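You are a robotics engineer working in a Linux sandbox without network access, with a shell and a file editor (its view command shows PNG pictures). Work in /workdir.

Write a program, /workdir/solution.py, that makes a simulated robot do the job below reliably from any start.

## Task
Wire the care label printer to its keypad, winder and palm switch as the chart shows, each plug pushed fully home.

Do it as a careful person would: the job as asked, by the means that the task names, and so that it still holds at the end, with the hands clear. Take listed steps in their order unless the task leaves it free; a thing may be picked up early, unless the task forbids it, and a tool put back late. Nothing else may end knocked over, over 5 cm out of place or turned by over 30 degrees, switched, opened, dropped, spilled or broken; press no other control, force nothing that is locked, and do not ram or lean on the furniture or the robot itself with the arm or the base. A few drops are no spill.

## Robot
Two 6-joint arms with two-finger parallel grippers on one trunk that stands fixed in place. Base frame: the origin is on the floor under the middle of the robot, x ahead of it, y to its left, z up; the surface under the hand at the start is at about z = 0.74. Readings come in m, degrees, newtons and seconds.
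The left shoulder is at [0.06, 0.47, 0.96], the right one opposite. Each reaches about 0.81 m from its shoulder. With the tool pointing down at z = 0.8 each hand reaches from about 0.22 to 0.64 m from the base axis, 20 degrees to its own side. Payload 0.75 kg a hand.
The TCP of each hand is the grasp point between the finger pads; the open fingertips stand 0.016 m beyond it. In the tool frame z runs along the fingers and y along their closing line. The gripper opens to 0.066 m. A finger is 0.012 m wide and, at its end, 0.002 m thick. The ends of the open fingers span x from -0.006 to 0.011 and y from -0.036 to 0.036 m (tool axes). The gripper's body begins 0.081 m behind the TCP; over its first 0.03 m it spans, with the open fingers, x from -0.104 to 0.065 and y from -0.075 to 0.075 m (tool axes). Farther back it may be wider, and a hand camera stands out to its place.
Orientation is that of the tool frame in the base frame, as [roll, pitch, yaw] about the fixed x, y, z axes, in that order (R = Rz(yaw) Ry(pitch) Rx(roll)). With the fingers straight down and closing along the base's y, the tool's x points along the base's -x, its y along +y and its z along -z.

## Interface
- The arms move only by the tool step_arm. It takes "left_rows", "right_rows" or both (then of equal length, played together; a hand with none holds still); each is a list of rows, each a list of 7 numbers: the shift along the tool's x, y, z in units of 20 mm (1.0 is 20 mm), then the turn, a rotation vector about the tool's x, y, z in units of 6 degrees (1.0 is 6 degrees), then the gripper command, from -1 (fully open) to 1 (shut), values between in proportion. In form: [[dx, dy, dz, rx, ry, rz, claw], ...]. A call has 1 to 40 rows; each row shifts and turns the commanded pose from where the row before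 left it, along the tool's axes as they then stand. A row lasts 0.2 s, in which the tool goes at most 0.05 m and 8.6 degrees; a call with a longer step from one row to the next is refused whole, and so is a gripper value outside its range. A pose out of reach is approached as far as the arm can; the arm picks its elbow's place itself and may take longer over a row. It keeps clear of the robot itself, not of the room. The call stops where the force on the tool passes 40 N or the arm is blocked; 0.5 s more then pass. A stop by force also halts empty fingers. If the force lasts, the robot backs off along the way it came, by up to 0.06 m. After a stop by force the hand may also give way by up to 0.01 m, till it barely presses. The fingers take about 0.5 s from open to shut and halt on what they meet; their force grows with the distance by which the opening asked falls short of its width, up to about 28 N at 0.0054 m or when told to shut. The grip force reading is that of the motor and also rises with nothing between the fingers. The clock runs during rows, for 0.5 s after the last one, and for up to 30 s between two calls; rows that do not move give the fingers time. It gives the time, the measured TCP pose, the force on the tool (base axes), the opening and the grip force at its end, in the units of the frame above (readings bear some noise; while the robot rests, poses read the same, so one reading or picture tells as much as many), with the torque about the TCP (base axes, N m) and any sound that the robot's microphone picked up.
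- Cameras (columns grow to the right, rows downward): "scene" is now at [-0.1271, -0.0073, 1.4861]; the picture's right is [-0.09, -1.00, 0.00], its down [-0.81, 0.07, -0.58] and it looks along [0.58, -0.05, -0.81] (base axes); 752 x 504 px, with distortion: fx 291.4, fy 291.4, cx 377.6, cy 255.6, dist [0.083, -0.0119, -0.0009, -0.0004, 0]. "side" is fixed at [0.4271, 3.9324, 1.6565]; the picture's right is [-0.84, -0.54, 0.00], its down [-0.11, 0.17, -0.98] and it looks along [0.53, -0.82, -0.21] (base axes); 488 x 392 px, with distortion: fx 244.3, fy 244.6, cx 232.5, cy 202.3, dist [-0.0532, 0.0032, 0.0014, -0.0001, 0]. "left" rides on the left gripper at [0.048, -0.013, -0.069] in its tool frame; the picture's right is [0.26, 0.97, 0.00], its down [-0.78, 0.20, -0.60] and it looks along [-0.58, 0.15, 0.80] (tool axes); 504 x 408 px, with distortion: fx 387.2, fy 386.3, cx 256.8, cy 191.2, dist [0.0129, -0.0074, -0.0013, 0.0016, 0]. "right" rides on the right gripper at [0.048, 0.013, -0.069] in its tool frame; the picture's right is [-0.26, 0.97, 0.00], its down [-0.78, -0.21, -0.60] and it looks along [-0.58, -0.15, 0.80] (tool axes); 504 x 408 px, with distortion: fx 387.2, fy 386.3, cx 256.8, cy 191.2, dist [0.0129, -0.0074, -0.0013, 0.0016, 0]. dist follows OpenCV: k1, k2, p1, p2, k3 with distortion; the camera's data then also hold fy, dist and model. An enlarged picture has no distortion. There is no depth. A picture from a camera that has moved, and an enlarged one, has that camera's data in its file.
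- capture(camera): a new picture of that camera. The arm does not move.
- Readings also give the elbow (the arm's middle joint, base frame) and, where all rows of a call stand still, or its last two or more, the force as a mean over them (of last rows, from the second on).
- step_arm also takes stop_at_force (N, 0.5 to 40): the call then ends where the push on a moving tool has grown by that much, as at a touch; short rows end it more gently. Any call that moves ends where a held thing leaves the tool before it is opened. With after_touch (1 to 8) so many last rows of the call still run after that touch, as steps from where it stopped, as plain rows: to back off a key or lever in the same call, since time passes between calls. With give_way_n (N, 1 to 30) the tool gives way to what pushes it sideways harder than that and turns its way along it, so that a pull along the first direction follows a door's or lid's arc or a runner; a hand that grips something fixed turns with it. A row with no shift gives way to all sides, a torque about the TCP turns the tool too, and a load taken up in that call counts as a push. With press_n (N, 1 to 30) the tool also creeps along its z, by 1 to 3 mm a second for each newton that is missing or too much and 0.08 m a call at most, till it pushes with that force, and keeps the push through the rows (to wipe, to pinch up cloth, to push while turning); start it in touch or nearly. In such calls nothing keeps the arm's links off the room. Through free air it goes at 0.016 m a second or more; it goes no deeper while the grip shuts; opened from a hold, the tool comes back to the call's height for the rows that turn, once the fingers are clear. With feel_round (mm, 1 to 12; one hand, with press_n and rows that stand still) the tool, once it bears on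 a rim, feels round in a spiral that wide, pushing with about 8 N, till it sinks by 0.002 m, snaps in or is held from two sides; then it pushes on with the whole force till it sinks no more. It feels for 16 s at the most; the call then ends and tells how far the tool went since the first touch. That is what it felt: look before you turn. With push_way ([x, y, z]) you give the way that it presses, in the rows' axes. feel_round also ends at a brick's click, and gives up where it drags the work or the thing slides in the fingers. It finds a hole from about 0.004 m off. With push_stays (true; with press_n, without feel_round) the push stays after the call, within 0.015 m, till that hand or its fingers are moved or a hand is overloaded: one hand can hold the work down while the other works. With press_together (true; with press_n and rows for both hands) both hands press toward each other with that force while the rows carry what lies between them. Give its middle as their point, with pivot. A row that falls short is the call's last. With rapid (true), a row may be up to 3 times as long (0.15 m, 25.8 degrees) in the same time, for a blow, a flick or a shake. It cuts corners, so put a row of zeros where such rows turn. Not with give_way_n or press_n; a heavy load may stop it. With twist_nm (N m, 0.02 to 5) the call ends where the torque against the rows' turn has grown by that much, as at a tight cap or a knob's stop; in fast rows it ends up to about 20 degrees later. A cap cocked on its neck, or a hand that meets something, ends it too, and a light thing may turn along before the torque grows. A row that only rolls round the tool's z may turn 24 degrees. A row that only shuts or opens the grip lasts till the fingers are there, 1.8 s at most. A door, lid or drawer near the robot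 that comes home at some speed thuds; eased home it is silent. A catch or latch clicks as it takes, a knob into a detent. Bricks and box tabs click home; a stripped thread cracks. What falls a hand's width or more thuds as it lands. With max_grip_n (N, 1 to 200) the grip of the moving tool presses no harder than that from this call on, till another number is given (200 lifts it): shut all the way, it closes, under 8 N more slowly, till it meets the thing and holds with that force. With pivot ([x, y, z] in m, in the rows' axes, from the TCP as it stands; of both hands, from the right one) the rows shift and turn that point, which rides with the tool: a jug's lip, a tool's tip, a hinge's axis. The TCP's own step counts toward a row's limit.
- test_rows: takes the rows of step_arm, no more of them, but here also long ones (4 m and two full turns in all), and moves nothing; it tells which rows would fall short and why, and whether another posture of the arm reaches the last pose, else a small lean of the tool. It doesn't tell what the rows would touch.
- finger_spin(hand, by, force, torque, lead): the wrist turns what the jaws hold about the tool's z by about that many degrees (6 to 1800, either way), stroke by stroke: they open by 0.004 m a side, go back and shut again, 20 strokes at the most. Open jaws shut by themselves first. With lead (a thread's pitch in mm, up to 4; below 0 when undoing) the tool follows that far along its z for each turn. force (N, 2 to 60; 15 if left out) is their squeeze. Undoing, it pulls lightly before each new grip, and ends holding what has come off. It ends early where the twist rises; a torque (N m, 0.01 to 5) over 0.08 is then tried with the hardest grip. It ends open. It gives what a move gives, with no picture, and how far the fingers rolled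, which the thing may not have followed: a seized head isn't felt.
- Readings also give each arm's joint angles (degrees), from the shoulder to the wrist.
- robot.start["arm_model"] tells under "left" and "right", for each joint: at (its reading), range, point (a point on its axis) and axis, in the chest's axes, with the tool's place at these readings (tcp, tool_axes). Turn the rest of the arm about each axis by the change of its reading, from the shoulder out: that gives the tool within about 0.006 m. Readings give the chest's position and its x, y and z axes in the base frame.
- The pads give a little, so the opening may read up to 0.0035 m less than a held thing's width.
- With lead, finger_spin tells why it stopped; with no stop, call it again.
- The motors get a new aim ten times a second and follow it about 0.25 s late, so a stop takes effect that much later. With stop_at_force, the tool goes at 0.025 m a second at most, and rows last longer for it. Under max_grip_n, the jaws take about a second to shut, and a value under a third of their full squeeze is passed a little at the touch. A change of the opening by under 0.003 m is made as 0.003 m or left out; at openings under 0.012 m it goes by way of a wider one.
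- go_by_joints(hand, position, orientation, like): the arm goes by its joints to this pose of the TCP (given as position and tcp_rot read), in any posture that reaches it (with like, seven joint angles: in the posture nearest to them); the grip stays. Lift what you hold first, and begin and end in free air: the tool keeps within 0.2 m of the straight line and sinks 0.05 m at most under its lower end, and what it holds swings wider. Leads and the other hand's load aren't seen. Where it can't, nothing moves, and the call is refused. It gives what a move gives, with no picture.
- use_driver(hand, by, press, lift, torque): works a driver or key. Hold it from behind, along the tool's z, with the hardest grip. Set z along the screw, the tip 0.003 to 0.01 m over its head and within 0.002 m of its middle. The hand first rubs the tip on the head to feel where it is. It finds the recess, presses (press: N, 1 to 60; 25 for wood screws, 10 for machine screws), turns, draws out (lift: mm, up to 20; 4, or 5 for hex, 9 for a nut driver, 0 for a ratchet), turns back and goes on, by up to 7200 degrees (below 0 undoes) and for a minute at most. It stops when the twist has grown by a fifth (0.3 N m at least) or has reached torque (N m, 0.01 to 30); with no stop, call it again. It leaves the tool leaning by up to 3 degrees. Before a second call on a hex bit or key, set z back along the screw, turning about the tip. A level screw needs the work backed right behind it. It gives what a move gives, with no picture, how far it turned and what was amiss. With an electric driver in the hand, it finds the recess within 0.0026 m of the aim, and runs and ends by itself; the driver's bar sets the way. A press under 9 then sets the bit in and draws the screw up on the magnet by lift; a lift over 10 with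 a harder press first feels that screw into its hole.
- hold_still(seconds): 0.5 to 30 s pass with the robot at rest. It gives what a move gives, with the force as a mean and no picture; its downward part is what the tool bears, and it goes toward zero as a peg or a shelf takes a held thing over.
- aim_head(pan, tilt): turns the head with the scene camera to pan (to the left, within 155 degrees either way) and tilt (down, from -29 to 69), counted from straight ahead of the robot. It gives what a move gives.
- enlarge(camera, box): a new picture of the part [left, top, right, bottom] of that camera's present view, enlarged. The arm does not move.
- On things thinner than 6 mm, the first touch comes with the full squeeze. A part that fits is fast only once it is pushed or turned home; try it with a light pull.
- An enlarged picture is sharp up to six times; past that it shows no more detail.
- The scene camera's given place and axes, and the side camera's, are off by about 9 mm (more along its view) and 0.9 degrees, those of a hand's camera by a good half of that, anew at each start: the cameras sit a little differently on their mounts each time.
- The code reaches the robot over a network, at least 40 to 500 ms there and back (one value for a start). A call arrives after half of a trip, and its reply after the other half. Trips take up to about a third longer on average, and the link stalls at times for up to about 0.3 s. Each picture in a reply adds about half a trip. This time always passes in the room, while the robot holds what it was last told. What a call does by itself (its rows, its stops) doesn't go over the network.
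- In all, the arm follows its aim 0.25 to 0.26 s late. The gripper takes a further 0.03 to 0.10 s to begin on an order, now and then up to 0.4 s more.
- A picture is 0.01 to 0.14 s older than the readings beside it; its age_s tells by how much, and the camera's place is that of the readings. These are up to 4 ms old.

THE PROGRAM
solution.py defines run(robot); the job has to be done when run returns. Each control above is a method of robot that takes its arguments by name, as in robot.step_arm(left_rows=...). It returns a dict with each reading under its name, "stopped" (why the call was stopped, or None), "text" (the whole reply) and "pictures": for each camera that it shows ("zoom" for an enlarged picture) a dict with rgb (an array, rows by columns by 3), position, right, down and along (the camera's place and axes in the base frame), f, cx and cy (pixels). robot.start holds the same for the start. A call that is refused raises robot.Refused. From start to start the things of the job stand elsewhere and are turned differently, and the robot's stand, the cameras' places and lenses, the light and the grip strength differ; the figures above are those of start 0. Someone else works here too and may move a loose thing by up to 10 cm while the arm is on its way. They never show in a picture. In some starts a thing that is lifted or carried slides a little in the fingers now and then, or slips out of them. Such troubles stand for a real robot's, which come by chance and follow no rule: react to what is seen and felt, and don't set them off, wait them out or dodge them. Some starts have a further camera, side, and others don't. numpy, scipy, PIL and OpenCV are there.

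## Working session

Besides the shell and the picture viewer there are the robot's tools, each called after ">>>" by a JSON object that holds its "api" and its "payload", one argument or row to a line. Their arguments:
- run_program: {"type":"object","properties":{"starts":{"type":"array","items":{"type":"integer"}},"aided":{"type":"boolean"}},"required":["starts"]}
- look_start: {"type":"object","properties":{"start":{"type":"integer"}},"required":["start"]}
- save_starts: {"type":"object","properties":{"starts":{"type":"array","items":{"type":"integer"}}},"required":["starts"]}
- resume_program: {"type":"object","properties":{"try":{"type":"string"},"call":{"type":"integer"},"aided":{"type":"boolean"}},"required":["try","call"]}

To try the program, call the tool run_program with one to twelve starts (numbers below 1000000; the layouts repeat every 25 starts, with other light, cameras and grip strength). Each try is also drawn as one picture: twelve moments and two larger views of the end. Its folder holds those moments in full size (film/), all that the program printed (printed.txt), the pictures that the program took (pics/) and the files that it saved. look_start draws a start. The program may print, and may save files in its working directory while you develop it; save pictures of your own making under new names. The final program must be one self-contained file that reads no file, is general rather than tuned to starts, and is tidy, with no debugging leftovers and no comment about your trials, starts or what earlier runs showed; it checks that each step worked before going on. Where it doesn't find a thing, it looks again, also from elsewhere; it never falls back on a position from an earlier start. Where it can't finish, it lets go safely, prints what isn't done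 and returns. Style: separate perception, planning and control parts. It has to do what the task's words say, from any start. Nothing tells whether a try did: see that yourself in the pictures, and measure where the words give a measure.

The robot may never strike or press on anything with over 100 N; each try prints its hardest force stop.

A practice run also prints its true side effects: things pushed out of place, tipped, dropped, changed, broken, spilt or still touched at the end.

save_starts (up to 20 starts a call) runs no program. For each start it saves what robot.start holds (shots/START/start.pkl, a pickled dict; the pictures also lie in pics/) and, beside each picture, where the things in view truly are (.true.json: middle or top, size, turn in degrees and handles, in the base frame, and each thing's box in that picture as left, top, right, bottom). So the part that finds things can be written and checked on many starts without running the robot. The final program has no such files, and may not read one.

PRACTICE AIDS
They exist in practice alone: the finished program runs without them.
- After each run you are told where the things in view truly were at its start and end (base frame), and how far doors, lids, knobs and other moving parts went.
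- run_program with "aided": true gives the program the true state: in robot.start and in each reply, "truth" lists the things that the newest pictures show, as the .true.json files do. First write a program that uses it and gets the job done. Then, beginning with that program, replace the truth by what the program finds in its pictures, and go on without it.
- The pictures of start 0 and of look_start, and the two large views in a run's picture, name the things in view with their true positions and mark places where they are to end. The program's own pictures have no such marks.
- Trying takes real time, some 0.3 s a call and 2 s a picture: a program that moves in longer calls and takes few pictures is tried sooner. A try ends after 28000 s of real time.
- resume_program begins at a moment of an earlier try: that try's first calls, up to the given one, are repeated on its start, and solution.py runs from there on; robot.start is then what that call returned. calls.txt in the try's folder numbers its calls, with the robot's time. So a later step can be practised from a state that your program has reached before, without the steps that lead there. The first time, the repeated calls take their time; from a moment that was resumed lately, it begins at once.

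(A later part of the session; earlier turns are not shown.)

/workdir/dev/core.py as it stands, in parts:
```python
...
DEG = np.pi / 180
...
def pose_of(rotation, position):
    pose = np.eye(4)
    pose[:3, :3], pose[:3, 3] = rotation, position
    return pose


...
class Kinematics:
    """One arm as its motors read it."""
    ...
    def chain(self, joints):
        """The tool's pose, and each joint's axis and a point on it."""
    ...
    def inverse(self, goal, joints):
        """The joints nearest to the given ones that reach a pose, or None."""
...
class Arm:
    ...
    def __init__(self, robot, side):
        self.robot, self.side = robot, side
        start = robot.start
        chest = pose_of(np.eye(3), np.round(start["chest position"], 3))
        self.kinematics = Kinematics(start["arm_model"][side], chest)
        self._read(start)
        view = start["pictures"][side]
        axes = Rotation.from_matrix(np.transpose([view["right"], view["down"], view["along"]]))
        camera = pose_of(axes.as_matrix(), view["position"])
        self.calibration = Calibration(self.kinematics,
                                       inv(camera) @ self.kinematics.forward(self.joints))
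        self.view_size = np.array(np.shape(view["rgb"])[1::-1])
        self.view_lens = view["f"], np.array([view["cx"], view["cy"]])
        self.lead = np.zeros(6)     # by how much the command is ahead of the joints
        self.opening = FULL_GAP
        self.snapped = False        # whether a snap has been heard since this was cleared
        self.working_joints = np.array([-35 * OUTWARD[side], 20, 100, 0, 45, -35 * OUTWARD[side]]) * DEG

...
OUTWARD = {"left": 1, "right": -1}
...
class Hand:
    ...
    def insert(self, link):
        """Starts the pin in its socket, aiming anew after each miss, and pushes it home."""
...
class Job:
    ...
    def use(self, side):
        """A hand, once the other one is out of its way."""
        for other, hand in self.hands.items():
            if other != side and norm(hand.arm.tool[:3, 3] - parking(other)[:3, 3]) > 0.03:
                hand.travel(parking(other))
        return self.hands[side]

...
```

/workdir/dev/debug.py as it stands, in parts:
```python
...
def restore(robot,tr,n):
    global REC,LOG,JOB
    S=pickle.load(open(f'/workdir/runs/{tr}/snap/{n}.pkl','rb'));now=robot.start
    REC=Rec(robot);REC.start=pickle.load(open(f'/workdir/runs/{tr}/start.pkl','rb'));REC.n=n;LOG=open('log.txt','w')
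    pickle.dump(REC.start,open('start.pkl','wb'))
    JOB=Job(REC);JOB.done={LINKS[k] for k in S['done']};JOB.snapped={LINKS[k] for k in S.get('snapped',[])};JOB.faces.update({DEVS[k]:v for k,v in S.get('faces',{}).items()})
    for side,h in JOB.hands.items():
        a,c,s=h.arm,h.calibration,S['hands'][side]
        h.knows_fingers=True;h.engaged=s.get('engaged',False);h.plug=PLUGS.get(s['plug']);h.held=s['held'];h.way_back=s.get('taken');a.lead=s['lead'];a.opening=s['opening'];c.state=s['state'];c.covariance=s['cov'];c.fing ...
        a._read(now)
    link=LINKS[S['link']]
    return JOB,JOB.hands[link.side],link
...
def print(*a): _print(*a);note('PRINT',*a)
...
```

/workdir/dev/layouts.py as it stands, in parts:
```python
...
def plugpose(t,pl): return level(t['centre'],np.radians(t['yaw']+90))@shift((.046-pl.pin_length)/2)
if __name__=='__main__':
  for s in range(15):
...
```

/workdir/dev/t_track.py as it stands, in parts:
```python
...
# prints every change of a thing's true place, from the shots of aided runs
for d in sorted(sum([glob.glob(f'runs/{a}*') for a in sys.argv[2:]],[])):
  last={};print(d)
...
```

>>> {"api": "run_program", "payload": {
  "starts": [10,11,12,13,14],
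  "aided": true
}}

```text
start 10: the program ran to its end; ended at 612 s after 341 calls; force stops 0; side effects: none; picture: runs/028_start10/film.png
truly, at the start (base frame, m): black lead middle [0.274, 0.056, 0.743]; black plug middle [0.4, 0.084, 0.747], turned -123.0 degrees; black plug middle [0.298, -0.07, 0.747], turned -122.0 degrees; blue lead middle [0.293, -0.17, 0.744]; blue plug middle [0.383, -0.086, 0.747], turned -86.0 degrees; blue plug middle [0.389, -0.246, 0.748], turned -88.0 degrees; red lead middle [0.326, -0.284, 0.743]; red plug middle [0.442, -0.127, 0.747], turned -87.0 degrees; label keypad middle [0.595, 0.078, 0.782], turned -103.0 degrees; palm switch middle [0.441, -0.453, 0.77], turned -86.0 degrees; label winder middle [0.593, -0.371, 0.807], turned -85.0 degrees; care label printer middle [0.561, -0.141, 0.82], turned -90.0 degrees; wiring chart middle [0.789, -0.15, 0.935], turned -90.0 degrees
truly, at the end (base frame, m): black lead middle [0.413, 0.027, 0.766]; black plug middle [0.518, 0.096, 0.784], turned -103.0 degrees; black plug middle [0.482, -0.067, 0.784], turned -90.0 degrees; blue lead middle [0.42, -0.303, 0.775]; blue plug middle [0.494, -0.217, 0.785], turned -90.0 degrees; blue plug middle [0.526, -0.376, 0.785], turned -86.0 degrees; red lead middle [0.352, -0.284, 0.752]; red plug middle [0.494, -0.142, 0.785], turned -90.0 degrees; palm switch middle [0.441, -0.453, 0.77], turned -86.0 degrees; label winder middle [0.593, -0.371, 0.807], turned -85.0 degrees; care label printer middle [0.562, -0.141, 0.82], turned -90.0 degrees; label keypad middle [0.595, 0.078, 0.782], turned -103.0 degrees
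black plug in OUT of the keypad: the left arm stopped in row 8 (left hand): the held thing left the tool; the commanded pose is now the measured one
done: black plug in OUT of the keypad
done: black plug in DATA of the printer
done: blue plug in WINDER of the printer
done: blue plug in IN of the winder
done: red plug in SWITCH of the printer

start 11: the program ran to its end; ended at 524 s after 357 calls; force stops 0; side effects: none; picture: runs/028_start11/film.png
truly, at the start (base frame, m): black lead middle [0.334, 0.091, 0.743]; black plug middle [0.453, 0.139, 0.747], turned -114.0 degrees; black plug middle [0.377, -0.03, 0.747], turned -114.0 degrees; blue lead middle [0.31, -0.245, 0.744]; blue plug middle [0.426, -0.221, 0.747], turned -121.0 degrees; blue plug middle [0.353, -0.363, 0.748], turned -121.0 degrees; red lead middle [0.314, -0.298, 0.744]; red plug middle [0.434, -0.159, 0.747], turned -98.0 degrees; label keypad middle [0.581, 0.102, 0.782], turned -76.0 degrees; care label printer middle [0.571, -0.145, 0.82], turned -81.0 degrees; label winder middle [0.552, -0.386, 0.807], turned -91.0 degrees; palm switch middle [0.407, -0.483, 0.77], turned -92.0 degrees
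truly, at the end (base frame, m): black lead middle [0.404, -0.009, 0.768]; black plug middle [0.504, 0.083, 0.785], turned -76.0 degrees; black plug middle [0.482, -0.083, 0.785], turned -81.0 degrees; blue lead middle [0.408, -0.309, 0.768]; blue plug middle [0.515, -0.23, 0.785], turned -81.0 degrees; blue plug middle [0.484, -0.385, 0.785], turned -91.0 degrees; red lead middle [0.368, -0.307, 0.757]; red plug middle [0.504, -0.156, 0.785], turned -81.0 degrees; palm switch middle [0.407, -0.483, 0.77], turned -92.0 degrees; label winder middle [0.552, -0.386, 0.807], turned -91.0 degrees; care label printer middle [0.571, -0.145, 0.82], turned -81.0 degrees; label keypad middle [0.581, 0.102, 0.782], turned -76.0 degrees
done: black plug in OUT of the keypad
done: black plug in DATA of the printer
done: blue plug in WINDER of the printer
done: blue plug in IN of the winder
done: red plug in SWITCH of the printer

start 12: the program ran to its end; ended at 613 s after 339 calls; force stops 0; side effects: none; picture: runs/028_start12/film.png
truly, at the start (base frame, m): black lead middle [0.292, 0.004, 0.743]; black plug middle [0.395, 0.081, 0.747], turned -99.0 degrees; black plug middle [0.365, -0.102, 0.747], turned -99.0 degrees; blue lead middle [0.303, -0.333, 0.743]; blue plug middle [0.349, -0.22, 0.747], turned -65.0 degrees; blue plug middle [0.42, -0.364, 0.747], turned -61.0 degrees; red lead middle [0.297, -0.316, 0.743]; red plug middle [0.407, -0.153, 0.747], turned -83.0 degrees; palm switch middle [0.42, -0.478, 0.77], turned -84.0 degrees; label winder middle [0.591, -0.397, 0.807], turned -104.0 degrees; label keypad middle [0.577, 0.078, 0.782], turned -84.0 degrees; care label printer middle [0.562, -0.157, 0.82], turned -95.0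 degrees; wiring chart middle [0.781, -0.19, 0.935], turned -91.0 degrees
truly, at the end (base frame, m): black lead middle [0.402, -0.001, 0.766]; black plug middle [0.498, 0.071, 0.785], turned -85.0 degrees; black plug middle [0.491, -0.075, 0.785], turned -95.0 degrees; blue lead middle [0.415, -0.297, 0.774]; blue plug middle [0.488, -0.226, 0.785], turned -95.0 degrees; blue plug middle [0.525, -0.381, 0.785], turned -104.0 degrees; red lead middle [0.353, -0.3, 0.752]; red plug middle [0.494, -0.151, 0.785], turned -95.0 degrees; palm switch middle [0.42, -0.478, 0.77], turned -84.0 degrees; label winder middle [0.592, -0.397, 0.807], turned -104.0 degrees; care label printer middle [0.562, -0.157, 0.82], turned -95.0 degrees; label keypad middle [0.577, 0.078, 0.782], turned -85.0 degrees
done: black plug in OUT of the keypad
done: black plug in DATA of the printer
done: blue plug in WINDER of the printer
done: blue plug in IN of the winder
done: red plug in SWITCH of the printer

start 13: the program ran to its end; ended at 479 s after 309 calls; force stops 0; side effects: none; picture: runs/028_start13/film.png
truly, at the start (base frame, m): black lead middle [0.295, 0.026, 0.743]; black plug middle [0.418, 0.064, 0.747], turned -119.0 degrees; black plug middle [0.328, -0.098, 0.747], turned -119.0 degrees; blue lead middle [0.288, -0.266, 0.743]; blue plug middle [0.401, -0.218, 0.747], turned -108.0 degrees; blue plug middle [0.352, -0.371, 0.747], turned -108.0 degrees; red lead middle [0.273, -0.313, 0.743]; red plug middle [0.384, -0.152, 0.747], turned -85.0 degrees; palm switch middle [0.393, -0.478, 0.77], turned -85.0 degrees; label keypad middle [0.583, 0.099, 0.782], turned -61.0 degrees; care label printer middle [0.566, -0.164, 0.82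], turned -98.0 degrees; label winder middle [0.578, -0.378, 0.807], turned -88.0 degrees
truly, at the end (base frame, m): black lead middle [0.373, 0.0, 0.755]; black plug middle [0.418, 0.064, 0.747], turned -115.0 degrees; black plug middle [0.499, -0.079, 0.784], turned -98.0 degrees; blue lead middle [0.409, -0.304, 0.775]; blue plug middle [0.488, -0.229, 0.785], turned -98.0 degrees; blue plug middle [0.511, -0.38, 0.785], turned -88.0 degrees; red lead middle [0.346, -0.297, 0.752]; red plug middle [0.499, -0.154, 0.785], turned -98.0 degrees; palm switch middle [0.393, -0.478, 0.77], turned -85.0 degrees; label winder middle [0.579, -0.378, 0.807], turned -88.0 degrees; care label printer middle [0.566, -0.164, 0.82], turned -98.0 degrees; label keypad middle [0.583, 0.099, 0.782], turned -61.0 degrees
black plug in OUT of the keypad: the left hand cannot reach a pose
black plug in OUT of the keypad: the left hand cannot reach a pose
black plug in OUT of the keypad: the left hand cannot reach a pose
black plug in OUT of the keypad: the left hand cannot reach a pose
black plug in OUT of the keypad: the left hand cannot reach a pose
black plug in OUT of the keypad: the left hand cannot reach a pose
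black plug in OUT of the keypad: the left hand cannot reach a pose
NOT done: black plug in OUT of the keypad
done: black plug in DATA of the printer
done: blue plug in WINDER of the printer
done: blue plug in IN of the winder
done: red plug in SWITCH of the printer

start 14: the program ran to its end; ended at 620 s after 381 calls; force stops 0; side effects: none; picture: runs/028_start14/film.png
truly, at the start (base frame, m): black lead middle [0.34, -0.013, 0.743]; black plug middle [0.412, 0.093, 0.747], turned -80.0 degrees; black plug middle [0.443, -0.089, 0.747], turned -80.0 degrees; blue lead middle [0.318, -0.293, 0.743]; blue plug middle [0.419, -0.224, 0.747], turned -97.0 degrees; blue plug middle [0.401, -0.383, 0.747], turned -97.0 degrees; red lead middle [0.28, -0.297, 0.743]; red plug middle [0.401, -0.145, 0.747], turned -89.0 degrees; palm switch middle [0.387, -0.471, 0.77], turned -89.0 degrees; label winder middle [0.58, -0.383, 0.807], turned -89.0 degrees; label keypad middle [0.552, 0.085, 0.782], turned -79.0 degrees; care label printer middle [0.573, -0.145, 0.82], turned -79.0 degrees
truly, at the end (base frame, m): black lead middle [0.388, -0.021, 0.767]; black plug middle [0.476, 0.071, 0.785], turned -79.0 degrees; black plug middle [0.482, -0.086, 0.785], turned -79.0 degrees; blue lead middle [0.423, -0.314, 0.773]; blue plug middle [0.52, -0.231, 0.785], turned -79.0 degrees; blue plug middle [0.513, -0.384, 0.785], turned -89.0 degrees; red lead middle [0.336, -0.301, 0.752]; red plug middle [0.506, -0.157, 0.785], turned -79.0 degrees; palm switch middle [0.387, -0.471, 0.77], turned -89.0 degrees; label winder middle [0.581, -0.383, 0.807], turned -89.0 degrees; care label printer middle [0.573, -0.145, 0.82], turned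 -79.0 degrees; label keypad middle [0.553, 0.085, 0.782], turned -79.0 degrees
black plug in OUT of the keypad: the plug has shifted in the fingers
done: black plug in OUT of the keypad
done: black plug in DATA of the printer
done: blue plug in WINDER of the printer
done: blue plug in IN of the winder
done: red plug in SWITCH of the printer
```

```bash
cd /workdir; python3 dev/sumlog.py 028 | cut -c1-260; grep -h pinned runs/028*/log.txt; awk '$1>=80 && $1<=125' runs/028_start13/log.txt | cut -c1-130 | tail -22
```

```text
== 028_start10
48 DATA: poke(-0.3,-1.6,-1.) F12.5*@89(8.6,0.1,-0.3)>8.8 share0.73@97 INSP(2.6,-1.5,-1.4,p-6.7)
103 OUT: !stopped stopped in row 8 (left hand):@123 !!the left arm stopped in row 8 (left hand): the held thing left the tool; the commanded pose is now the measured one@123
130 OUT: poke(1.2,0.1,0.7) F12.5*@163(8.3,0.1,-0.5)>8.7 share0.81@172 INSP(-0.5,0.5,0.3,p-1.2)
184 WINDER: poke(3.,0.6,0.8) F9.5*@226(30.8,0.3,1.)>31.3 INSP(0.5,0.3,0.4,p0.1)
239 IN: poke(2.2,-0.7,0.8) F12.5*@277(32.3,0.1,0.3)>32.4 INSP(-0.,0.2,0.7,p-0.4)
290 SWITCH: poke(1.5,0.5,2.) F11.0*@330(31.5,-0.3,1.6)>31.8 INSP(0.5,0.1,0.4,p0.)
 ['341', '611.6']
== 028_start11
48 OUT: settle9 poke(-1.,0.2,-0.3) F2.0@87(-0.9,0.6,0.) poke(-0.7,3.1,-3.4) F2.0@96(0.2,1.1,-1.4) poke(-0.4,3.6,-1.6) F2.0@106(-0.4,2.9,-3.5) poke(0.4,-0.6,1.) F11.0*@122(8.8,0.,0.6)>8.8 share0.83@131 INSP(0.7,0.6,-0.1,p-0.1)
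137 DATA: poke(1.2,0.4,0.6) F8.0*@168(8.5,-0.1,0.7)>8.8 share0.78@176 INSP(0.8,-0.4,-0.2,p-0.2)
185 IN: share0.81@199 poke(-0.4,-3.1,-2.1) F12.5*@230(30.9,0.,0.8)>30.9 INSP(0.2,0.1,0.3,p0.2)
244 WINDER: settle6 poke(0.6,-1.3,-0.8) F12.5*@291(31.,0.9,0.9)>31.1 INSP(0.3,0.2,0.3,p0.3)
305 SWITCH: poke(1.,-0.6,-0.4) F12.5*@345(30.9,0.3,1.1)>31. INSP(0.2,0.2,0.3,p0.4)
 ['357', '523.6']
== 028_start12
48 DATA: poke(1.7,0.4,0.5) F9.5*@81(9.2,0.,0.4)>9.2 INSP(0.5,-0.1,0.3,p-0.5)
96 OUT: poke(-0.2,2.9,-2.) F2.0@127(-0.2,3.1,-3.1) settle9 poke(-0.2,2.9,-3.3) F2.0@143(-0.2,4.8,-2.9) poke(0.7,0.,1.) F12.5*@161(8.6,-0.,0.8)>9.1 INSP(0.,0.4,0.3,p-0.)
179 WINDER: poke(1.7,-0.2,-0.7) F11.0*@218(29.8,0.3,0.3)>30.9 INSP(0.5,0.4,0.4,p-0.)
232 IN: poke(-0.1,-3.3,-1.6) F12.5*@274(30.5,0.2,0.4)>31. INSP(0.5,0.1,0.4,p-0.1)
288 SWITCH: poke(2.6,0.2,1.2) F11.0*@327(30.3,1.,1.)>30.7 INSP(0.5,0.2,0.4,p0.1)
 ['339', '613.2']
== 028_start13
44 DATA: settle12 poke(-0.1,-2.,-1.4) F11.0*@93(8.7,-1.2,0.2)>8.9 INSP(-0.3,-0.1,0.2,p-0.8)
 !!the left hand cannot reach a pose@103 !!the left hand cannot reach a pose@107 !!the left hand cannot reach a pose@111 !!the left hand cannot reach a pose@115 !!the left hand cannot reach a pose@119 !!the left hand cannot reach a pose@123 !!the left hand can
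138 WINDER: poke(2.5,-0.5,0.4) F9.5*@181(31.3,-0.6,-0.)>31.2 share0.73@189 INSP(0.2,0.1,0.2,p-0.1)
200 IN: poke(5.3,0.1,1.) F8.0*@236(31.,0.2,0.3)>31.2 moved(winder,5.5,-1.,1.7)@243 INSP(-2.4,0.3,2.1,p-2.8)
249 SWITCH: poke(0.1,5.1,1.5) F2.0@279(-0.,5.4,2.) settle6 poke(2.,0.6,0.9) F8.0*@298(30.8,-0.3,0.2)>31. INSP(0.4,0.4,0.1,p-0.2)
 ['309', '478.5']
== 028_start14
48 OUT: !!the plug has shifted in the fingers@70
82 OUT: poke(0.8,-1.,0.2) F9.5*@119(9.4,0.2,-0.2)>9.4 INSP(-0.2,0.2,0.4,p-0.6)
133 DATA: poke(-0.,-2.1,-1.2) F2.0@161(0.3,-1.,-0.4) poke(0.3,-0.7,1.) F11.0*@178(9.2,-0.2,0.8)>9.2 INSP(0.7,-0.2,0.2,p0.1)
195 WINDER: poke(1.1,-0.3,-0.6) F12.5*@238(30.5,0.7,0.6)>30.6 INSP(0.6,0.2,0.3,p0.)
251 IN: poke(0.1,-2.5,-2.4) F14.0*@294(31.8,-0.1,0.3)>31.8 INSP(0.1,0.,0.5,p0.1)
308 SWITCH: settle9 poke(-0.2,-3.,-4.) F2.0@342(0.2,-3.4,-3.2) poke(0.7,-0.9,-1.2) F12.5*@370(31.6,0.6,-0.)>31.6 INSP(0.2,0.2,0.4,p0.1)
 ['381', '619.9']
1 0.0 pinned [ 0.2  0.5  5.4 -0.7  0.4  0. ]
2 1.0 pinned [-0.2  0.   1.6  0.2  0.1 -0. ]
1 0.0 pinned [ 0.3  0.9  7.7 -0.9  0.6  0. ]
2 0.8 pinned [-0.3  0.3  1.7  0.1  0.2 -0. ]
1 0.0 pinned [ 0.3 -0.4  4.5 -0.4  0.3  0. ]
2 1.0 pinned [-0.2  0.2  1.   0.1  0.2 -0. ]
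1 0.0 pinned [ 0.3 -0.3  4.9 -0.4  0.3  0. ]
2 0.9 pinned [ 0.1  0.   0.7  0.1  0.2 -0. ]
1 0.0 pinned [-0.2 -0.1  4.1 -0.6  0.2 -0.1]
2 0.9 pinned [-1.   0.   1.4  0.  -0.   0. ]
86 137.5 settle 12 [-3.9 -1.7 -1.8 -0.6  0.1  0.4]
87 139.8 poke [-0.1 -2.  -1.4 -0.2  0.6 -0.3] [-11.6  -9.9   1.2]
87 139.8 STATE push black plug in DATA of the printer
88 142.2 push 2.0 2.0 False [ 0.8 -0.6  0.  -0.2  0.1  0.4] [-9.4 -6.3  1.5]
89 144.5 push 5.0 1.42 False [ 2.5 -0.3 -0.2 -0.1  0.1  0.4] [-12.8  -7.4   1.3]
90 146.8 push 5.0 2.24 False [ 3.5 -0.5  0.1 -0.1 -0.   0.5] [-14.6  -7.8   2.2]
91 149.2 push 8.0 1.45 False [ 4.2 -0.7  0.2 -0.2  0.1  0.6] [-16.9  -7.1   1.6]
92 151.5 push 9.5 1.19 False [ 5.1 -0.8  0.2 -0.4  0.3  0.6] [-19.   -6.9   1.1]
93 153.8     heard: snap
93 153.8 push 11.0 1.41 True [ 8.7 -1.2  0.2 -0.1 -0.4  0.4] [-16.6  -4.7  -1.5]
94 156.2 last [ 8.9 -1.1  0.1 -0.1  0.   0.1]
100 164.4 face printer 3 8 [ 0.4 -0.4  0.  -0.1  0.  -0.1]
101 164.4 plug 0.88 [ 4.2 -0.1  0.2 -0.7 -0.8  0.1]
101 164.4 inspect black plug in DATA of the printer [-0.3 -0.1  0.2 -0.7 -0.8  0.1]
103 171.2 PRINT black plug in OUT of the keypad: the left hand cannot reach a pose
107 177.4 PRINT black plug in OUT of the keypad: the left hand cannot reach a pose
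111 183.5 PRINT black plug in OUT of the keypad: the left hand cannot reach a pose
115 189.6 PRINT black plug in OUT of the keypad: the left hand cannot reach a pose
119 195.7 PRINT black plug in OUT of the keypad: the left hand cannot reach a pose
123 201.9 PRINT black plug in OUT of the keypad: the left hand cannot reach a pose
```

```bash
cd /workdir; cat > dev/t_cmd.py <<'EOF'
import pickle,sys,numpy as np,glob
sys.path.insert(0,'dev')
from core import *
np.set_printoptions(precision=2, suppress=True, linewidth=220)
def load(d):
    st=pickle.load(open(d+'/start.pkl','rb'));chest=pose_of(np.eye(3),np.round(st['chest position'],3))
    K={s:Kinematics(st['arm_model'][s],chest) for s in OUTWARD};out={s:[] for s in OUTWARD}
    for c in pickle.load(open(d+'/cmds.pkl','rb')):
        k=K[c['side']];q=k.inverse(c['pose'],np.radians(c['q'])[Kinematics.USED])
        qc=None if q is None else k.inverse(c['cmd'],q)
        if qc is None: continue
        pose,axes,points=k.chain(q)
        lev=np.cross(axes,(points[4]+pose[:3,3])/2-points)[:,2]
        out[c['side']].append(dict(c,q=q,qc=qc,lev=lev,wlev=np.cross(axes,points[4]-points)[:,2],elev=np.cross(axes,points[2]-points)[:,2]))
    return out,K
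if __name__=='__main__':
  import matplotlib;matplotlib.use('Agg');import matplotlib.pyplot as plt
  ds=sorted(sum([glob.glob(f'runs/{a}*') for a in sys.argv[1:]],[]))
  fig,ax=plt.subplots(len(ds),6,figsize=(20,2.6*len(ds)))
  for r,d in enumerate(ds):
    out,K=load(d);C=out['right']
    for a,b in zip(C,C[1:]):
        if b['who'][0] not in('move','nudge') or 'give_up' in b['who']: continue
        for j in range(6):
            dq=(b['q']-a['q'])[j]/DEG;l=(b['qc']-b['q'])[j]/DEG
            x=b['lev'][j] if j in(1,2,3,4) else b['n']
            ax[r,j].plot(x,l,'.' if b['who'][0]=='move' else '+',c='r' if dq>.1 else 'b' if dq<-.1 else '0.6',ms=5)
  for a in ax.ravel(): a.grid()
  plt.tight_layout();plt.savefig('v/a.png',dpi=75)
EOF
python3 dev/t_cmd.py 028
```

```text
Traceback (most recent call last):
  File "/workdir/dev/t_cmd.py", line 17, in <module>
    import matplotlib;matplotlib.use('Agg');import matplotlib.pyplot as plt
    ^^^^^^^^^^^^^^^^^
ModuleNotFoundError: No module named 'matplotlib'
```

View /workdir/v/a.png

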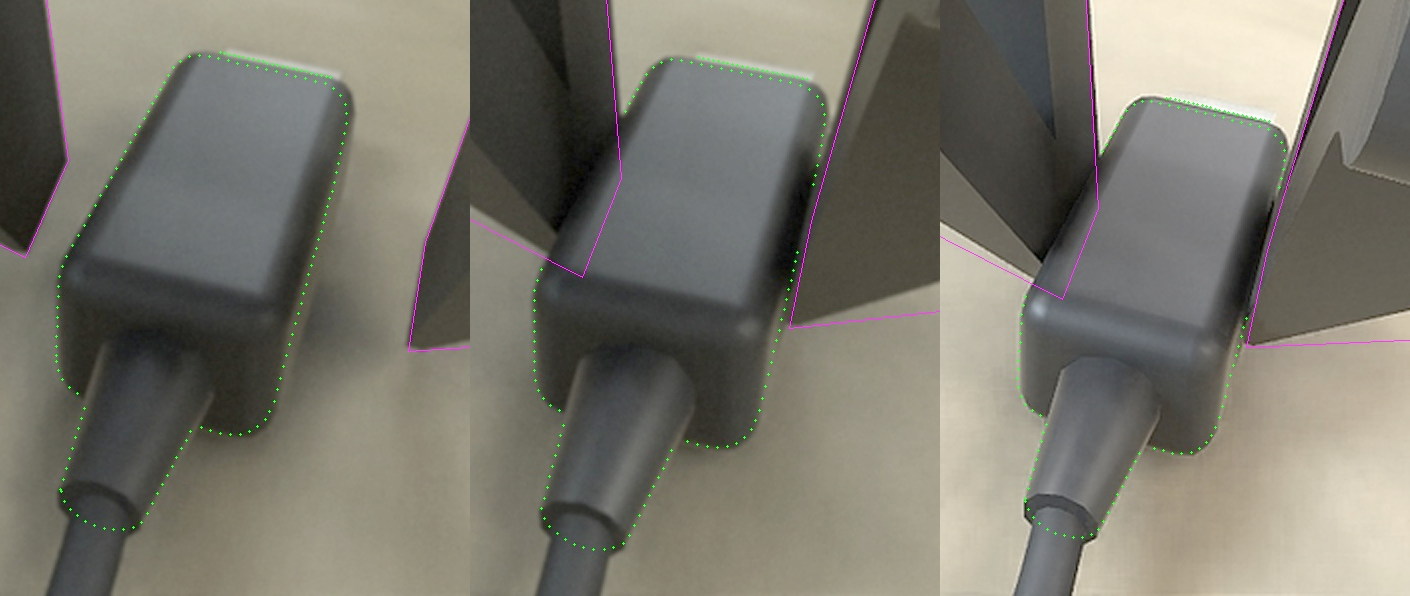

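```bash
cd /workdir; cat > dev/plot.py <<'EOF'
import cv2,numpy as np
def panel(pts,w=260,h=190,yr=None,title=''):
    im=np.full((h,w,3),255,np.uint8);P=np.array([p[:2] for p in pts],float)
    x0,x1=P[:,0].min(),P[:,0].max()+1e-9;y0,y1=yr or (P[:,1].min(),P[:,1].max()+1e-9)
    X=lambda x:int(8+(x-x0)/(x1-x0)*(w-16));Y=lambda y:int(h-14-(y-y0)/(y1-y0)*(h-22))
    st=.5 if y1-y0<5 else 2
    for y in np.arange(np.ceil(y0/st)*st,y1+1e-9,st):
        cv2.line(im,(0,Y(y)),(w,Y(y)),(120,)*3 if abs(y)<1e-6 else (225,)*3);cv2.putText(im,f'{y:g}',(0,Y(y)),0,.3,(0,0,0))
    for x,y,c,r in pts: cv2.circle(im,(X(x),Y(y)),r,c,-1)
    cv2.putText(im,f'{x0:.2f}..{x1:.2f} {title}',(30,h-3),0,.35,(0,0,0));cv2.rectangle(im,(0,0),(w-1,h-1),(0,0,0))
    return im
EOF
python3 - <<'EOF'
s=open('dev/t_cmd.py').read();s=s[:s.index("if __name__")]+'''if __name__=='__main__':
  from plot import panel
  rows=[]
  for d in sorted(sum([glob.glob(f'runs/{a}*') for a in sys.argv[2:]],[])):
    out,K=load(d);C=out[sys.argv[1]];pts=[[] for _ in range(6)]
    for a,b in zip(C,C[1:]):
        if b['who'][0] not in('move','nudge') or 'give_up' in b['who']: continue
        for j in range(6):
            dq=(b['q']-a['q'])[j]/DEG;l=(b['qc']-b['q'])[j]/DEG
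            pts[j].append((b['lev'][j] if j in(1,2,3,4) else b['n'],l,(0,0,255) if dq>.1 else (255,0,0) if dq<-.1 else (150,)*3,2 if b['who'][0]=='move' else 1))
    rows.append(np.hstack([panel(p,yr=(-2,2) if j!=1 else (-2.5,1.5),title=f'j{j}') for j,p in enumerate(pts)]))
  cv2.imwrite('v/a.png',np.vstack(rows))
'''
open('dev/t_cmd.py','w').write(s)
EOF
python3 dev/t_cmd.py right 028
```

```text
(no output)
```

View /workdir/v/a.png

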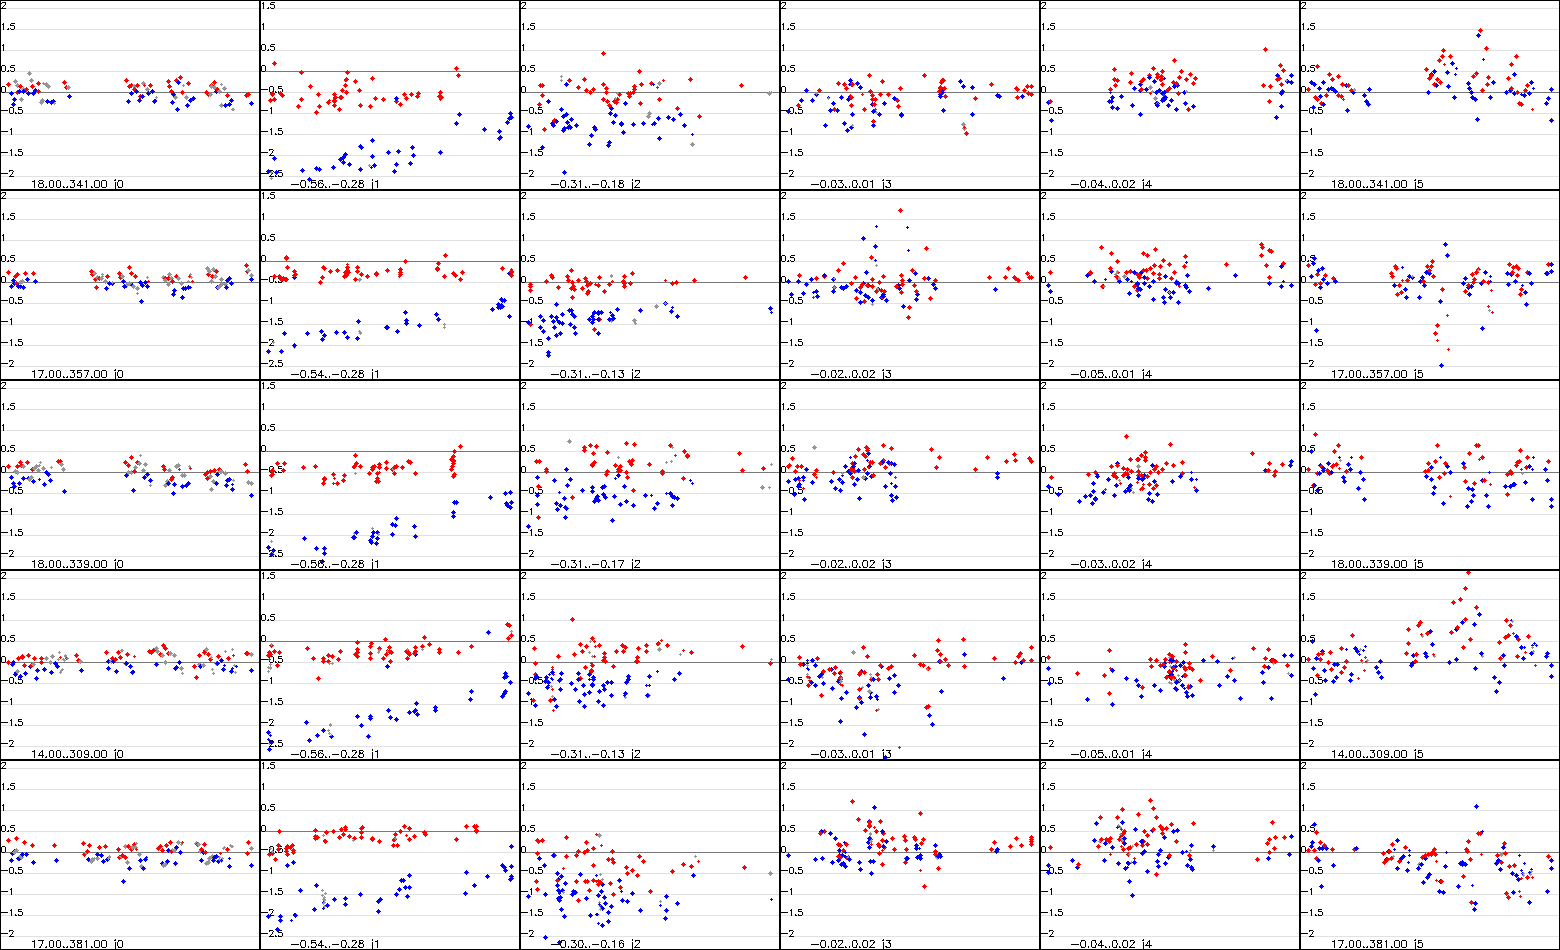

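```bash
cd /workdir; cat > dev/t_cmd2.py <<'EOF'
import sys;sys.path.insert(0,'dev')
from t_cmd import *
from plot import panel
rows=[]
for d in sorted(sum([glob.glob(f'runs/{a}*') for a in sys.argv[2:]],[])):
    out,K=load(d);C=out[sys.argv[1]];ims=[]
    for j in range(6):
        D=[]
        for a,b in zip(C,C[1:]):
            dq=(b['q']-a['q'])[j]/DEG;l=(b['qc']-b['q'])[j]/DEG
            if b['who'][0] in('move','nudge') and 'give_up' not in b['who'] and abs(dq)>.25: D.append((b['n'],np.sign(dq),b['wlev'][j] if j<3 else b['lev'][j],l,abs(dq),b['who'][0]=='move'))
        D=np.array(D);X=np.c_[np.ones(len(D)),D[:,1]]
        if j in(1,2): X=np.c_[X,D[:,2],D[:,1]*D[:,2]]
        c=np.linalg.lstsq(X,D[:,3],rcond=None)[0];r=D[:,3]-X@c
        print(d[9:],j,c,'sd',r.std().round(2),'ac',[round(np.mean(r[k:]*r[:-k])/r.var(),2) for k in(1,2,4,8)])
        ims.append(panel([(n,e,(0,0,255) if s>0 else (255,0,0),2 if m else 1) for (n,s,_,_,_,m),e in zip(D,r)],yr=(-1.2,1.2),w=390,title=f'j{j}'))
    rows.append(np.hstack([ims[k] for k in (1,2,3,4)]))
cv2.imwrite('v/a.png',np.vstack(rows))
EOF
python3 dev/t_cmd2.py right 028
```

```text
start10 0 [-0.01  0.12] sd 0.13 ac [np.float64(0.07), np.float64(-0.05), np.float64(0.1), np.float64(0.15)]
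start10 1 [-0.27 -0.27  2.37 -2.34] sd 0.27 ac [np.float64(0.17), np.float64(0.08), np.float64(0.1), np.float64(0.16)]
start10 2 [-0.22  0.31  0.75 -0.24] sd 0.32 ac [np.float64(0.04), np.float64(-0.01), np.float64(-0.12), np.float64(0.18)]
start10 3 [-0.15  0.1 ] sd 0.3 ac [np.float64(0.05), np.float64(0.41), np.float64(0.28), np.float64(0.18)]
start10 4 [0.08 0.18] sd 0.26 ac [np.float64(0.08), np.float64(0.16), np.float64(-0.11), np.float64(-0.0)]
start10 5 [0.18 0.12] sd 0.37 ac [np.float64(0.19), np.float64(0.19), np.float64(0.21), np.float64(0.18)]
start11 0 [0.03 0.13] sd 0.11 ac [np.float64(0.38), np.float64(0.17), np.float64(0.08), np.float64(0.02)]
start11 1 [-0.16 -0.04  1.83 -1.66] sd 0.22 ac [np.float64(0.14), np.float64(0.08), np.float64(-0.03), np.float64(-0.02)]
start11 2 [ 0.26  0.04  3.12 -1.49] sd 0.22 ac [np.float64(0.05), np.float64(0.0), np.float64(-0.13), np.float64(-0.09)]
start11 3 [0.   0.01] sd 0.41 ac [np.float64(0.28), np.float64(0.04), np.float64(0.14), np.float64(0.15)]
start11 4 [0.14 0.21] sd 0.24 ac [np.float64(0.13), np.float64(0.04), np.float64(0.03), np.float64(-0.07)]
start11 5 [-0.04 -0.02] sd 0.47 ac [np.float64(0.32), np.float64(-0.0), np.float64(0.13), np.float64(0.05)]
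start12 0 [-0.08  0.18] sd 0.13 ac [np.float64(0.3), np.float64(0.18), np.float64(0.05), np.float64(0.41)]
start12 1 [ 0.12 -0.1   3.1  -2.03] sd 0.17 ac [np.float64(0.38), np.float64(0.34), np.float64(0.36), np.float64(0.18)]
start12 2 [0.17 0.5  1.59 0.57] sd 0.31 ac [np.float64(0.32), np.float64(0.35), np.float64(0.26), np.float64(0.21)]
start12 3 [0.03 0.18] sd 0.24 ac [np.float64(0.15), np.float64(0.11), np.float64(-0.18), np.float64(0.05)]
start12 4 [-0.14  0.18] sd 0.26 ac [np.float64(0.12), np.float64(0.29), np.float64(0.24), np.float64(0.27)]
start12 5 [-0.03  0.16] sd 0.32 ac [np.float64(-0.02), np.float64(-0.01), np.float64(0.08), np.float64(-0.07)]
start13 0 [-0.    0.15] sd 0.11 ac [np.float64(0.19), np.float64(0.07), np.float64(0.19), np.float64(0.28)]
start13 1 [ 0.49 -0.06  3.58 -1.98] sd 0.28 ac [np.float64(0.19), np.float64(0.23), np.float64(-0.07), np.float64(0.06)]
start13 2 [0.42 0.62 2.84 1.39] sd 0.3 ac [np.float64(0.24), np.float64(0.25), np.float64(0.05), np.float64(-0.02)]
start13 3 [-0.39  0.18] sd 0.48 ac [np.float64(0.4), np.float64(0.36), np.float64(0.42), np.float64(0.19)]
start13 4 [-0.23  0.12] sd 0.29 ac [np.float64(0.21), np.float64(0.16), np.float64(0.32), np.float64(0.16)]
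start13 5 [0.3  0.18] sd 0.52 ac [np.float64(0.41), np.float64(0.31), np.float64(0.45), np.float64(0.2)]
start14 0 [-0.04  0.14] sd 0.14 ac [np.float64(0.32), np.float64(0.27), np.float64(0.29), np.float64(-0.05)]
start14 1 [ 0.28  0.37  2.64 -0.69] sd 0.25 ac [np.float64(0.18), np.float64(0.07), np.float64(-0.1), np.float64(0.06)]
start14 2 [-1.22  0.66 -2.05  1.26] sd 0.39 ac [np.float64(0.68), np.float64(0.57), np.float64(0.51), np.float64(0.49)]
start14 3 [0.12 0.12] sd 0.33 ac [np.float64(0.35), np.float64(0.28), np.float64(-0.07), np.float64(0.11)]
start14 4 [0.15 0.18] sd 0.36 ac [np.float64(0.59), np.float64(0.46), np.float64(0.47), np.float64(0.56)]
start14 5 [-0.24  0.09] sd 0.43 ac [np.float64(0.35), np.float64(0.21), np.float64(-0.01), np.float64(0.15)]
```

View /workdir/v/a.png

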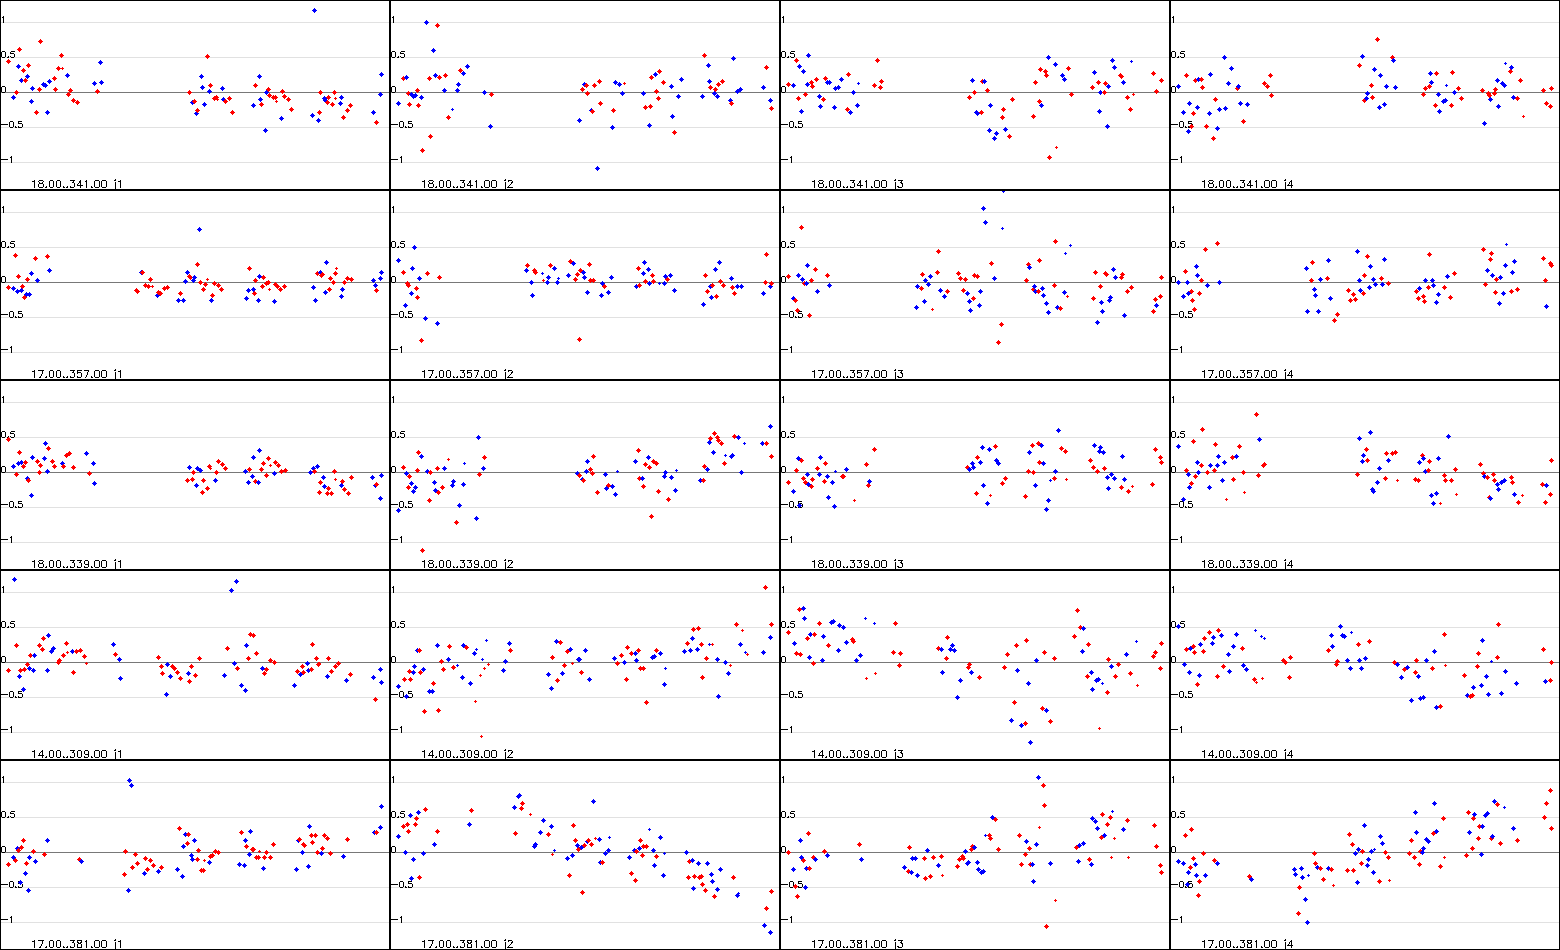

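```bash
cd /workdir; cat > dev/t_cmd3.py <<'EOF'
import sys;sys.path.insert(0,'dev')
from t_cmd import *
np.set_printoptions(precision=1, suppress=True, linewidth=220,floatmode='fixed',sign=' ')
for d in sorted(sum([glob.glob(f'runs/{a}*') for a in sys.argv[1:]],[])):
    out,K=load(d);P={int(l.split()[0]):l.split('[')[1].split()[:3] for l in open(d+'/log.txt') if ' poke ' in l}
    for side,C in out.items():
      for k,(a,b) in enumerate(zip(C,C[1:])):
        if b['n'] in P:
            fr=np.clip(0.48+0.0105*b['q'][1]/DEG,.35,1.1);cen=np.array([0,-.3-fr,-.35,0,0,0])
            print(d[14:],side[0],b['n'],' '.join(f'{float(v):4.1f}' for v in P[b['n']]),'lead0',((a['qc']-a['q'])/DEG-cen)[:5],'dq',((b['q']-a['q'])/DEG)[:5],'lead1',((b['qc']-b['q'])/DEG-cen)[:5],round(fr,1))
EOF
python3 dev/t_cmd3.py 028
```

```text
10 l 156  1.2  0.1  0.7 lead0 [-0.3  1.8 -0.2  0.4  0.6] dq [-0.4  0.7 -1.7  0.6  1.1] lead1 [-0.4  1.8 -0.1 -0.1  0.1] 1.0
10 r 81 -0.3 -1.6 -1.0 lead0 [-0.3 -1.3  0.7 -0.1 -0.3] dq [-0.3  0.3 -0.6  0.5  0.6] lead1 [-0.6  1.0 -0.7 -0.2  0.0] 1.0
10 r 215  3.0  0.6  0.8 lead0 [-0.1 -1.2  0.5 -0.5  0.0] dq [-0.3  0.6 -1.5  0.6  0.8] lead1 [-0.4  0.2 -0.3 -0.7 -0.2] 0.8
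10 r 264  2.2 -0.7  0.8 lead0 [-0.2  0.2 -0.2 -0.1  0.2] dq [-0.2  0.3 -1.1  0.4  0.9] lead1 [-0.1  0.4 -0.2 -0.3 -0.3] 0.7
10 r 317  1.5  0.5  2.0 lead0 [-0.4  0.4  0.3 -0.1 -0.1] dq [-0.4  0.2 -0.8  0.3  0.1] lead1 [-0.6  0.4 -0.6 -0.2  0.1] 0.9
11 l 86 -1.0  0.2 -0.3 lead0 [-0.1  1.1 -0.8 -0.0  0.1] dq [-0.1  0.4 -0.5  0.0  0.5] lead1 [-0.8  1.1 -0.3 -0.0 -0.1] 1.0
11 l 95 -0.7  3.1 -3.4 lead0 [ 0.2 -1.0 -0.2 -0.0 -0.1] dq [-0.3  0.3 -0.1  0.1  0.1] lead1 [-0.7  0.9 -0.7  0.0  0.1] 1.0
11 l 105 -0.4  3.6 -1.6 lead0 [-0.1 -1.0  0.3 -0.0 -0.2] dq [-0.3  0.5 -0.2 -0.2  0.1] lead1 [-0.6  1.0 -0.7  0.1  0.0] 1.0
11 l 115  0.4 -0.6  1.0 lead0 [-0.1 -1.0 -0.1  0.1 -0.2] dq [-0.2  0.2 -0.3  0.2  0.0] lead1 [-0.6  1.0 -0.7 -0.1  0.2] 1.0
11 r 164  1.2  0.4  0.6 lead0 [-0.0 -0.7 -0.6 -0.1  0.0] dq [-0.1  0.4 -0.9  0.0  0.5] lead1 [-0.5  1.1 -0.7  0.0 -0.0] 0.9
11 r 214 -0.4 -3.1 -2.1 lead0 [ 0.0 -0.6  0.4  1.3  0.1] dq [-0.7  0.5 -0.6  2.0  0.5] lead1 [-0.2  0.6 -0.7  0.0  0.3] 0.7
11 r 275  0.6 -1.3 -0.8 lead0 [ 0.0  0.6  0.4  0.5  0.1] dq [-0.6  0.4 -0.8  1.7  0.1] lead1 [-0.2  0.9 -0.6 -0.4  0.4] 0.8
11 r 330  1.0 -0.6 -0.4 lead0 [-0.0  0.9 -0.5 -0.1  0.1] dq [-0.3  0.5 -1.1  0.6  0.7] lead1 [-0.3  0.9 -0.6 -0.3  0.2] 0.8
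12 l 126 -0.2  2.9 -2.0 lead0 [-0.2  0.7 -0.1  0.0 -0.2] dq [-0.5  0.1 -0.1  0.3  0.1] lead1 [-0.5  1.1 -0.7 -0.3  0.1] 1.0
12 l 142 -0.2  2.9 -3.3 lead0 [ 0.2  0.9 -0.6  0.1  0.3] dq [-0.5  1.1 -1.3  0.6  1.5] lead1 [-0.5  0.9 -0.7  0.2  0.1] 1.0
12 l 154  0.7  0.0  1.0 lead0 [ 0.3 -1.2 -0.1 -0.0 -0.4] dq [-0.4  0.3 -0.6  0.6  0.3] lead1 [-0.5  1.1 -0.9  0.1  0.3] 1.0
12 r 76  1.7  0.4  0.5 lead0 [ 0.1 -0.9 -0.1 -0.2 -0.3] dq [-0.2  0.4 -0.9 -0.0  0.1] lead1 [-0.8  0.9 -0.4 -0.1 -0.0] 1.0
12 r 207  1.7 -0.2 -0.7 lead0 [-0.3 -0.8 -0.2  0.3 -0.1] dq [-0.5  0.4 -0.8  0.5  0.4] lead1 [-0.4  0.7 -0.2  0.0 -0.2] 0.8
12 r 259 -0.1 -3.3 -1.6 lead0 [ 0.1  0.6  0.6  0.3 -0.2] dq [-0.7  0.4 -0.5  1.0  0.6] lead1 [-0.4  0.7 -0.2 -0.5 -0.5] 0.8
12 r 316  2.6  0.2  1.2 lead0 [-0.2  0.4  0.2 -0.1 -0.4] dq [-0.3  0.2 -0.6  0.0  0.0] lead1 [-0.6  0.6 -0.1  0.0 -0.2] 0.9
13 r 87 -0.1 -2.0 -1.4 lead0 [ 0.1  0.7 -0.5 -0.1 -0.1] dq [-0.5  0.4 -0.9  0.8  0.4] lead1 [-0.7  0.9 -0.5 -0.5 -0.2] 1.0
13 r 168  2.5 -0.5  0.4 lead0 [ 0.1  0.8 -0.4 -0.3 -0.0] dq [-0.7  0.2 -0.5  0.5 -0.2] lead1 [-0.2  1.0 -0.5 -0.5  0.4] 0.8
13 r 226  5.3  0.1  1.0 lead0 [-0.3  0.8 -0.2 -0.2 -0.2] dq [-0.3  0.7 -1.5  0.5  0.4] lead1 [-0.0  0.5 -0.2 -0.2 -0.2] 0.7
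13 r 278  0.1  5.1  1.5 lead0 [ 0.3 -0.9  0.5 -0.4 -0.2] dq [-0.0  0.6 -1.4  0.9  0.5] lead1 [-0.7  0.7 -0.3 -1.0 -0.5] 0.9
13 r 291  2.0  0.6  0.9 lead0 [-0.1  0.6  0.5 -0.6 -0.1] dq [-0.2  0.4 -1.3  0.3  0.5] lead1 [-0.5  0.8 -0.4 -0.7 -0.4] 0.9
14 l 113  0.8 -1.0  0.2 lead0 [-0.2  0.9 -0.3  0.4 -0.2] dq [-0.2  0.4 -1.0  0.4  0.3] lead1 [-0.8  0.9 -0.3  0.0 -0.2] 1.0
14 r 160 -0.0 -2.1 -1.2 lead0 [-0.2  0.7 -0.2  0.2 -0.1] dq [-0.4  0.6 -1.1  0.6  0.9] lead1 [-0.4  0.7 -0.5 -0.3 -0.5] 0.9
14 r 170  0.3 -0.7  1.0 lead0 [-0.1  0.8 -0.6 -0.2 -0.1] dq [-0.3  0.2 -0.3 -0.2  0.1] lead1 [-0.5  1.0 -1.1  0.1  0.1] 0.9
14 r 224  1.1 -0.3 -0.6 lead0 [-0.1  0.9 -0.6  0.0 -0.1] dq [-0.2  0.5 -0.8  0.2  0.2] lead1 [-0.2  0.9 -0.8  0.2  0.2] 0.8
14 r 278  0.1 -2.5 -2.4 lead0 [ 0.2 -0.3 -0.8 -0.5  0.2] dq [-0.4  0.6 -0.5 -0.0  0.2] lead1 [-0.1  0.8 -0.9  0.2  0.4] 0.7
14 r 341 -0.2 -3.0 -4.0 lead0 [ 0.1 -0.6 -0.9  0.3  0.1] dq [-0.4  0.7 -0.5 -0.1  0.1] lead1 [-0.3  0.9 -1.0  0.5  0.4] 0.8
14 r 353  0.7 -0.9 -1.2 lead0 [ 0.1 -0.5 -1.1  0.4  0.4] dq [-0.5  0.7 -0.4  0.2 -0.2] lead1 [-0.2  1.1 -1.5  0.5  1.0] 0.8
```

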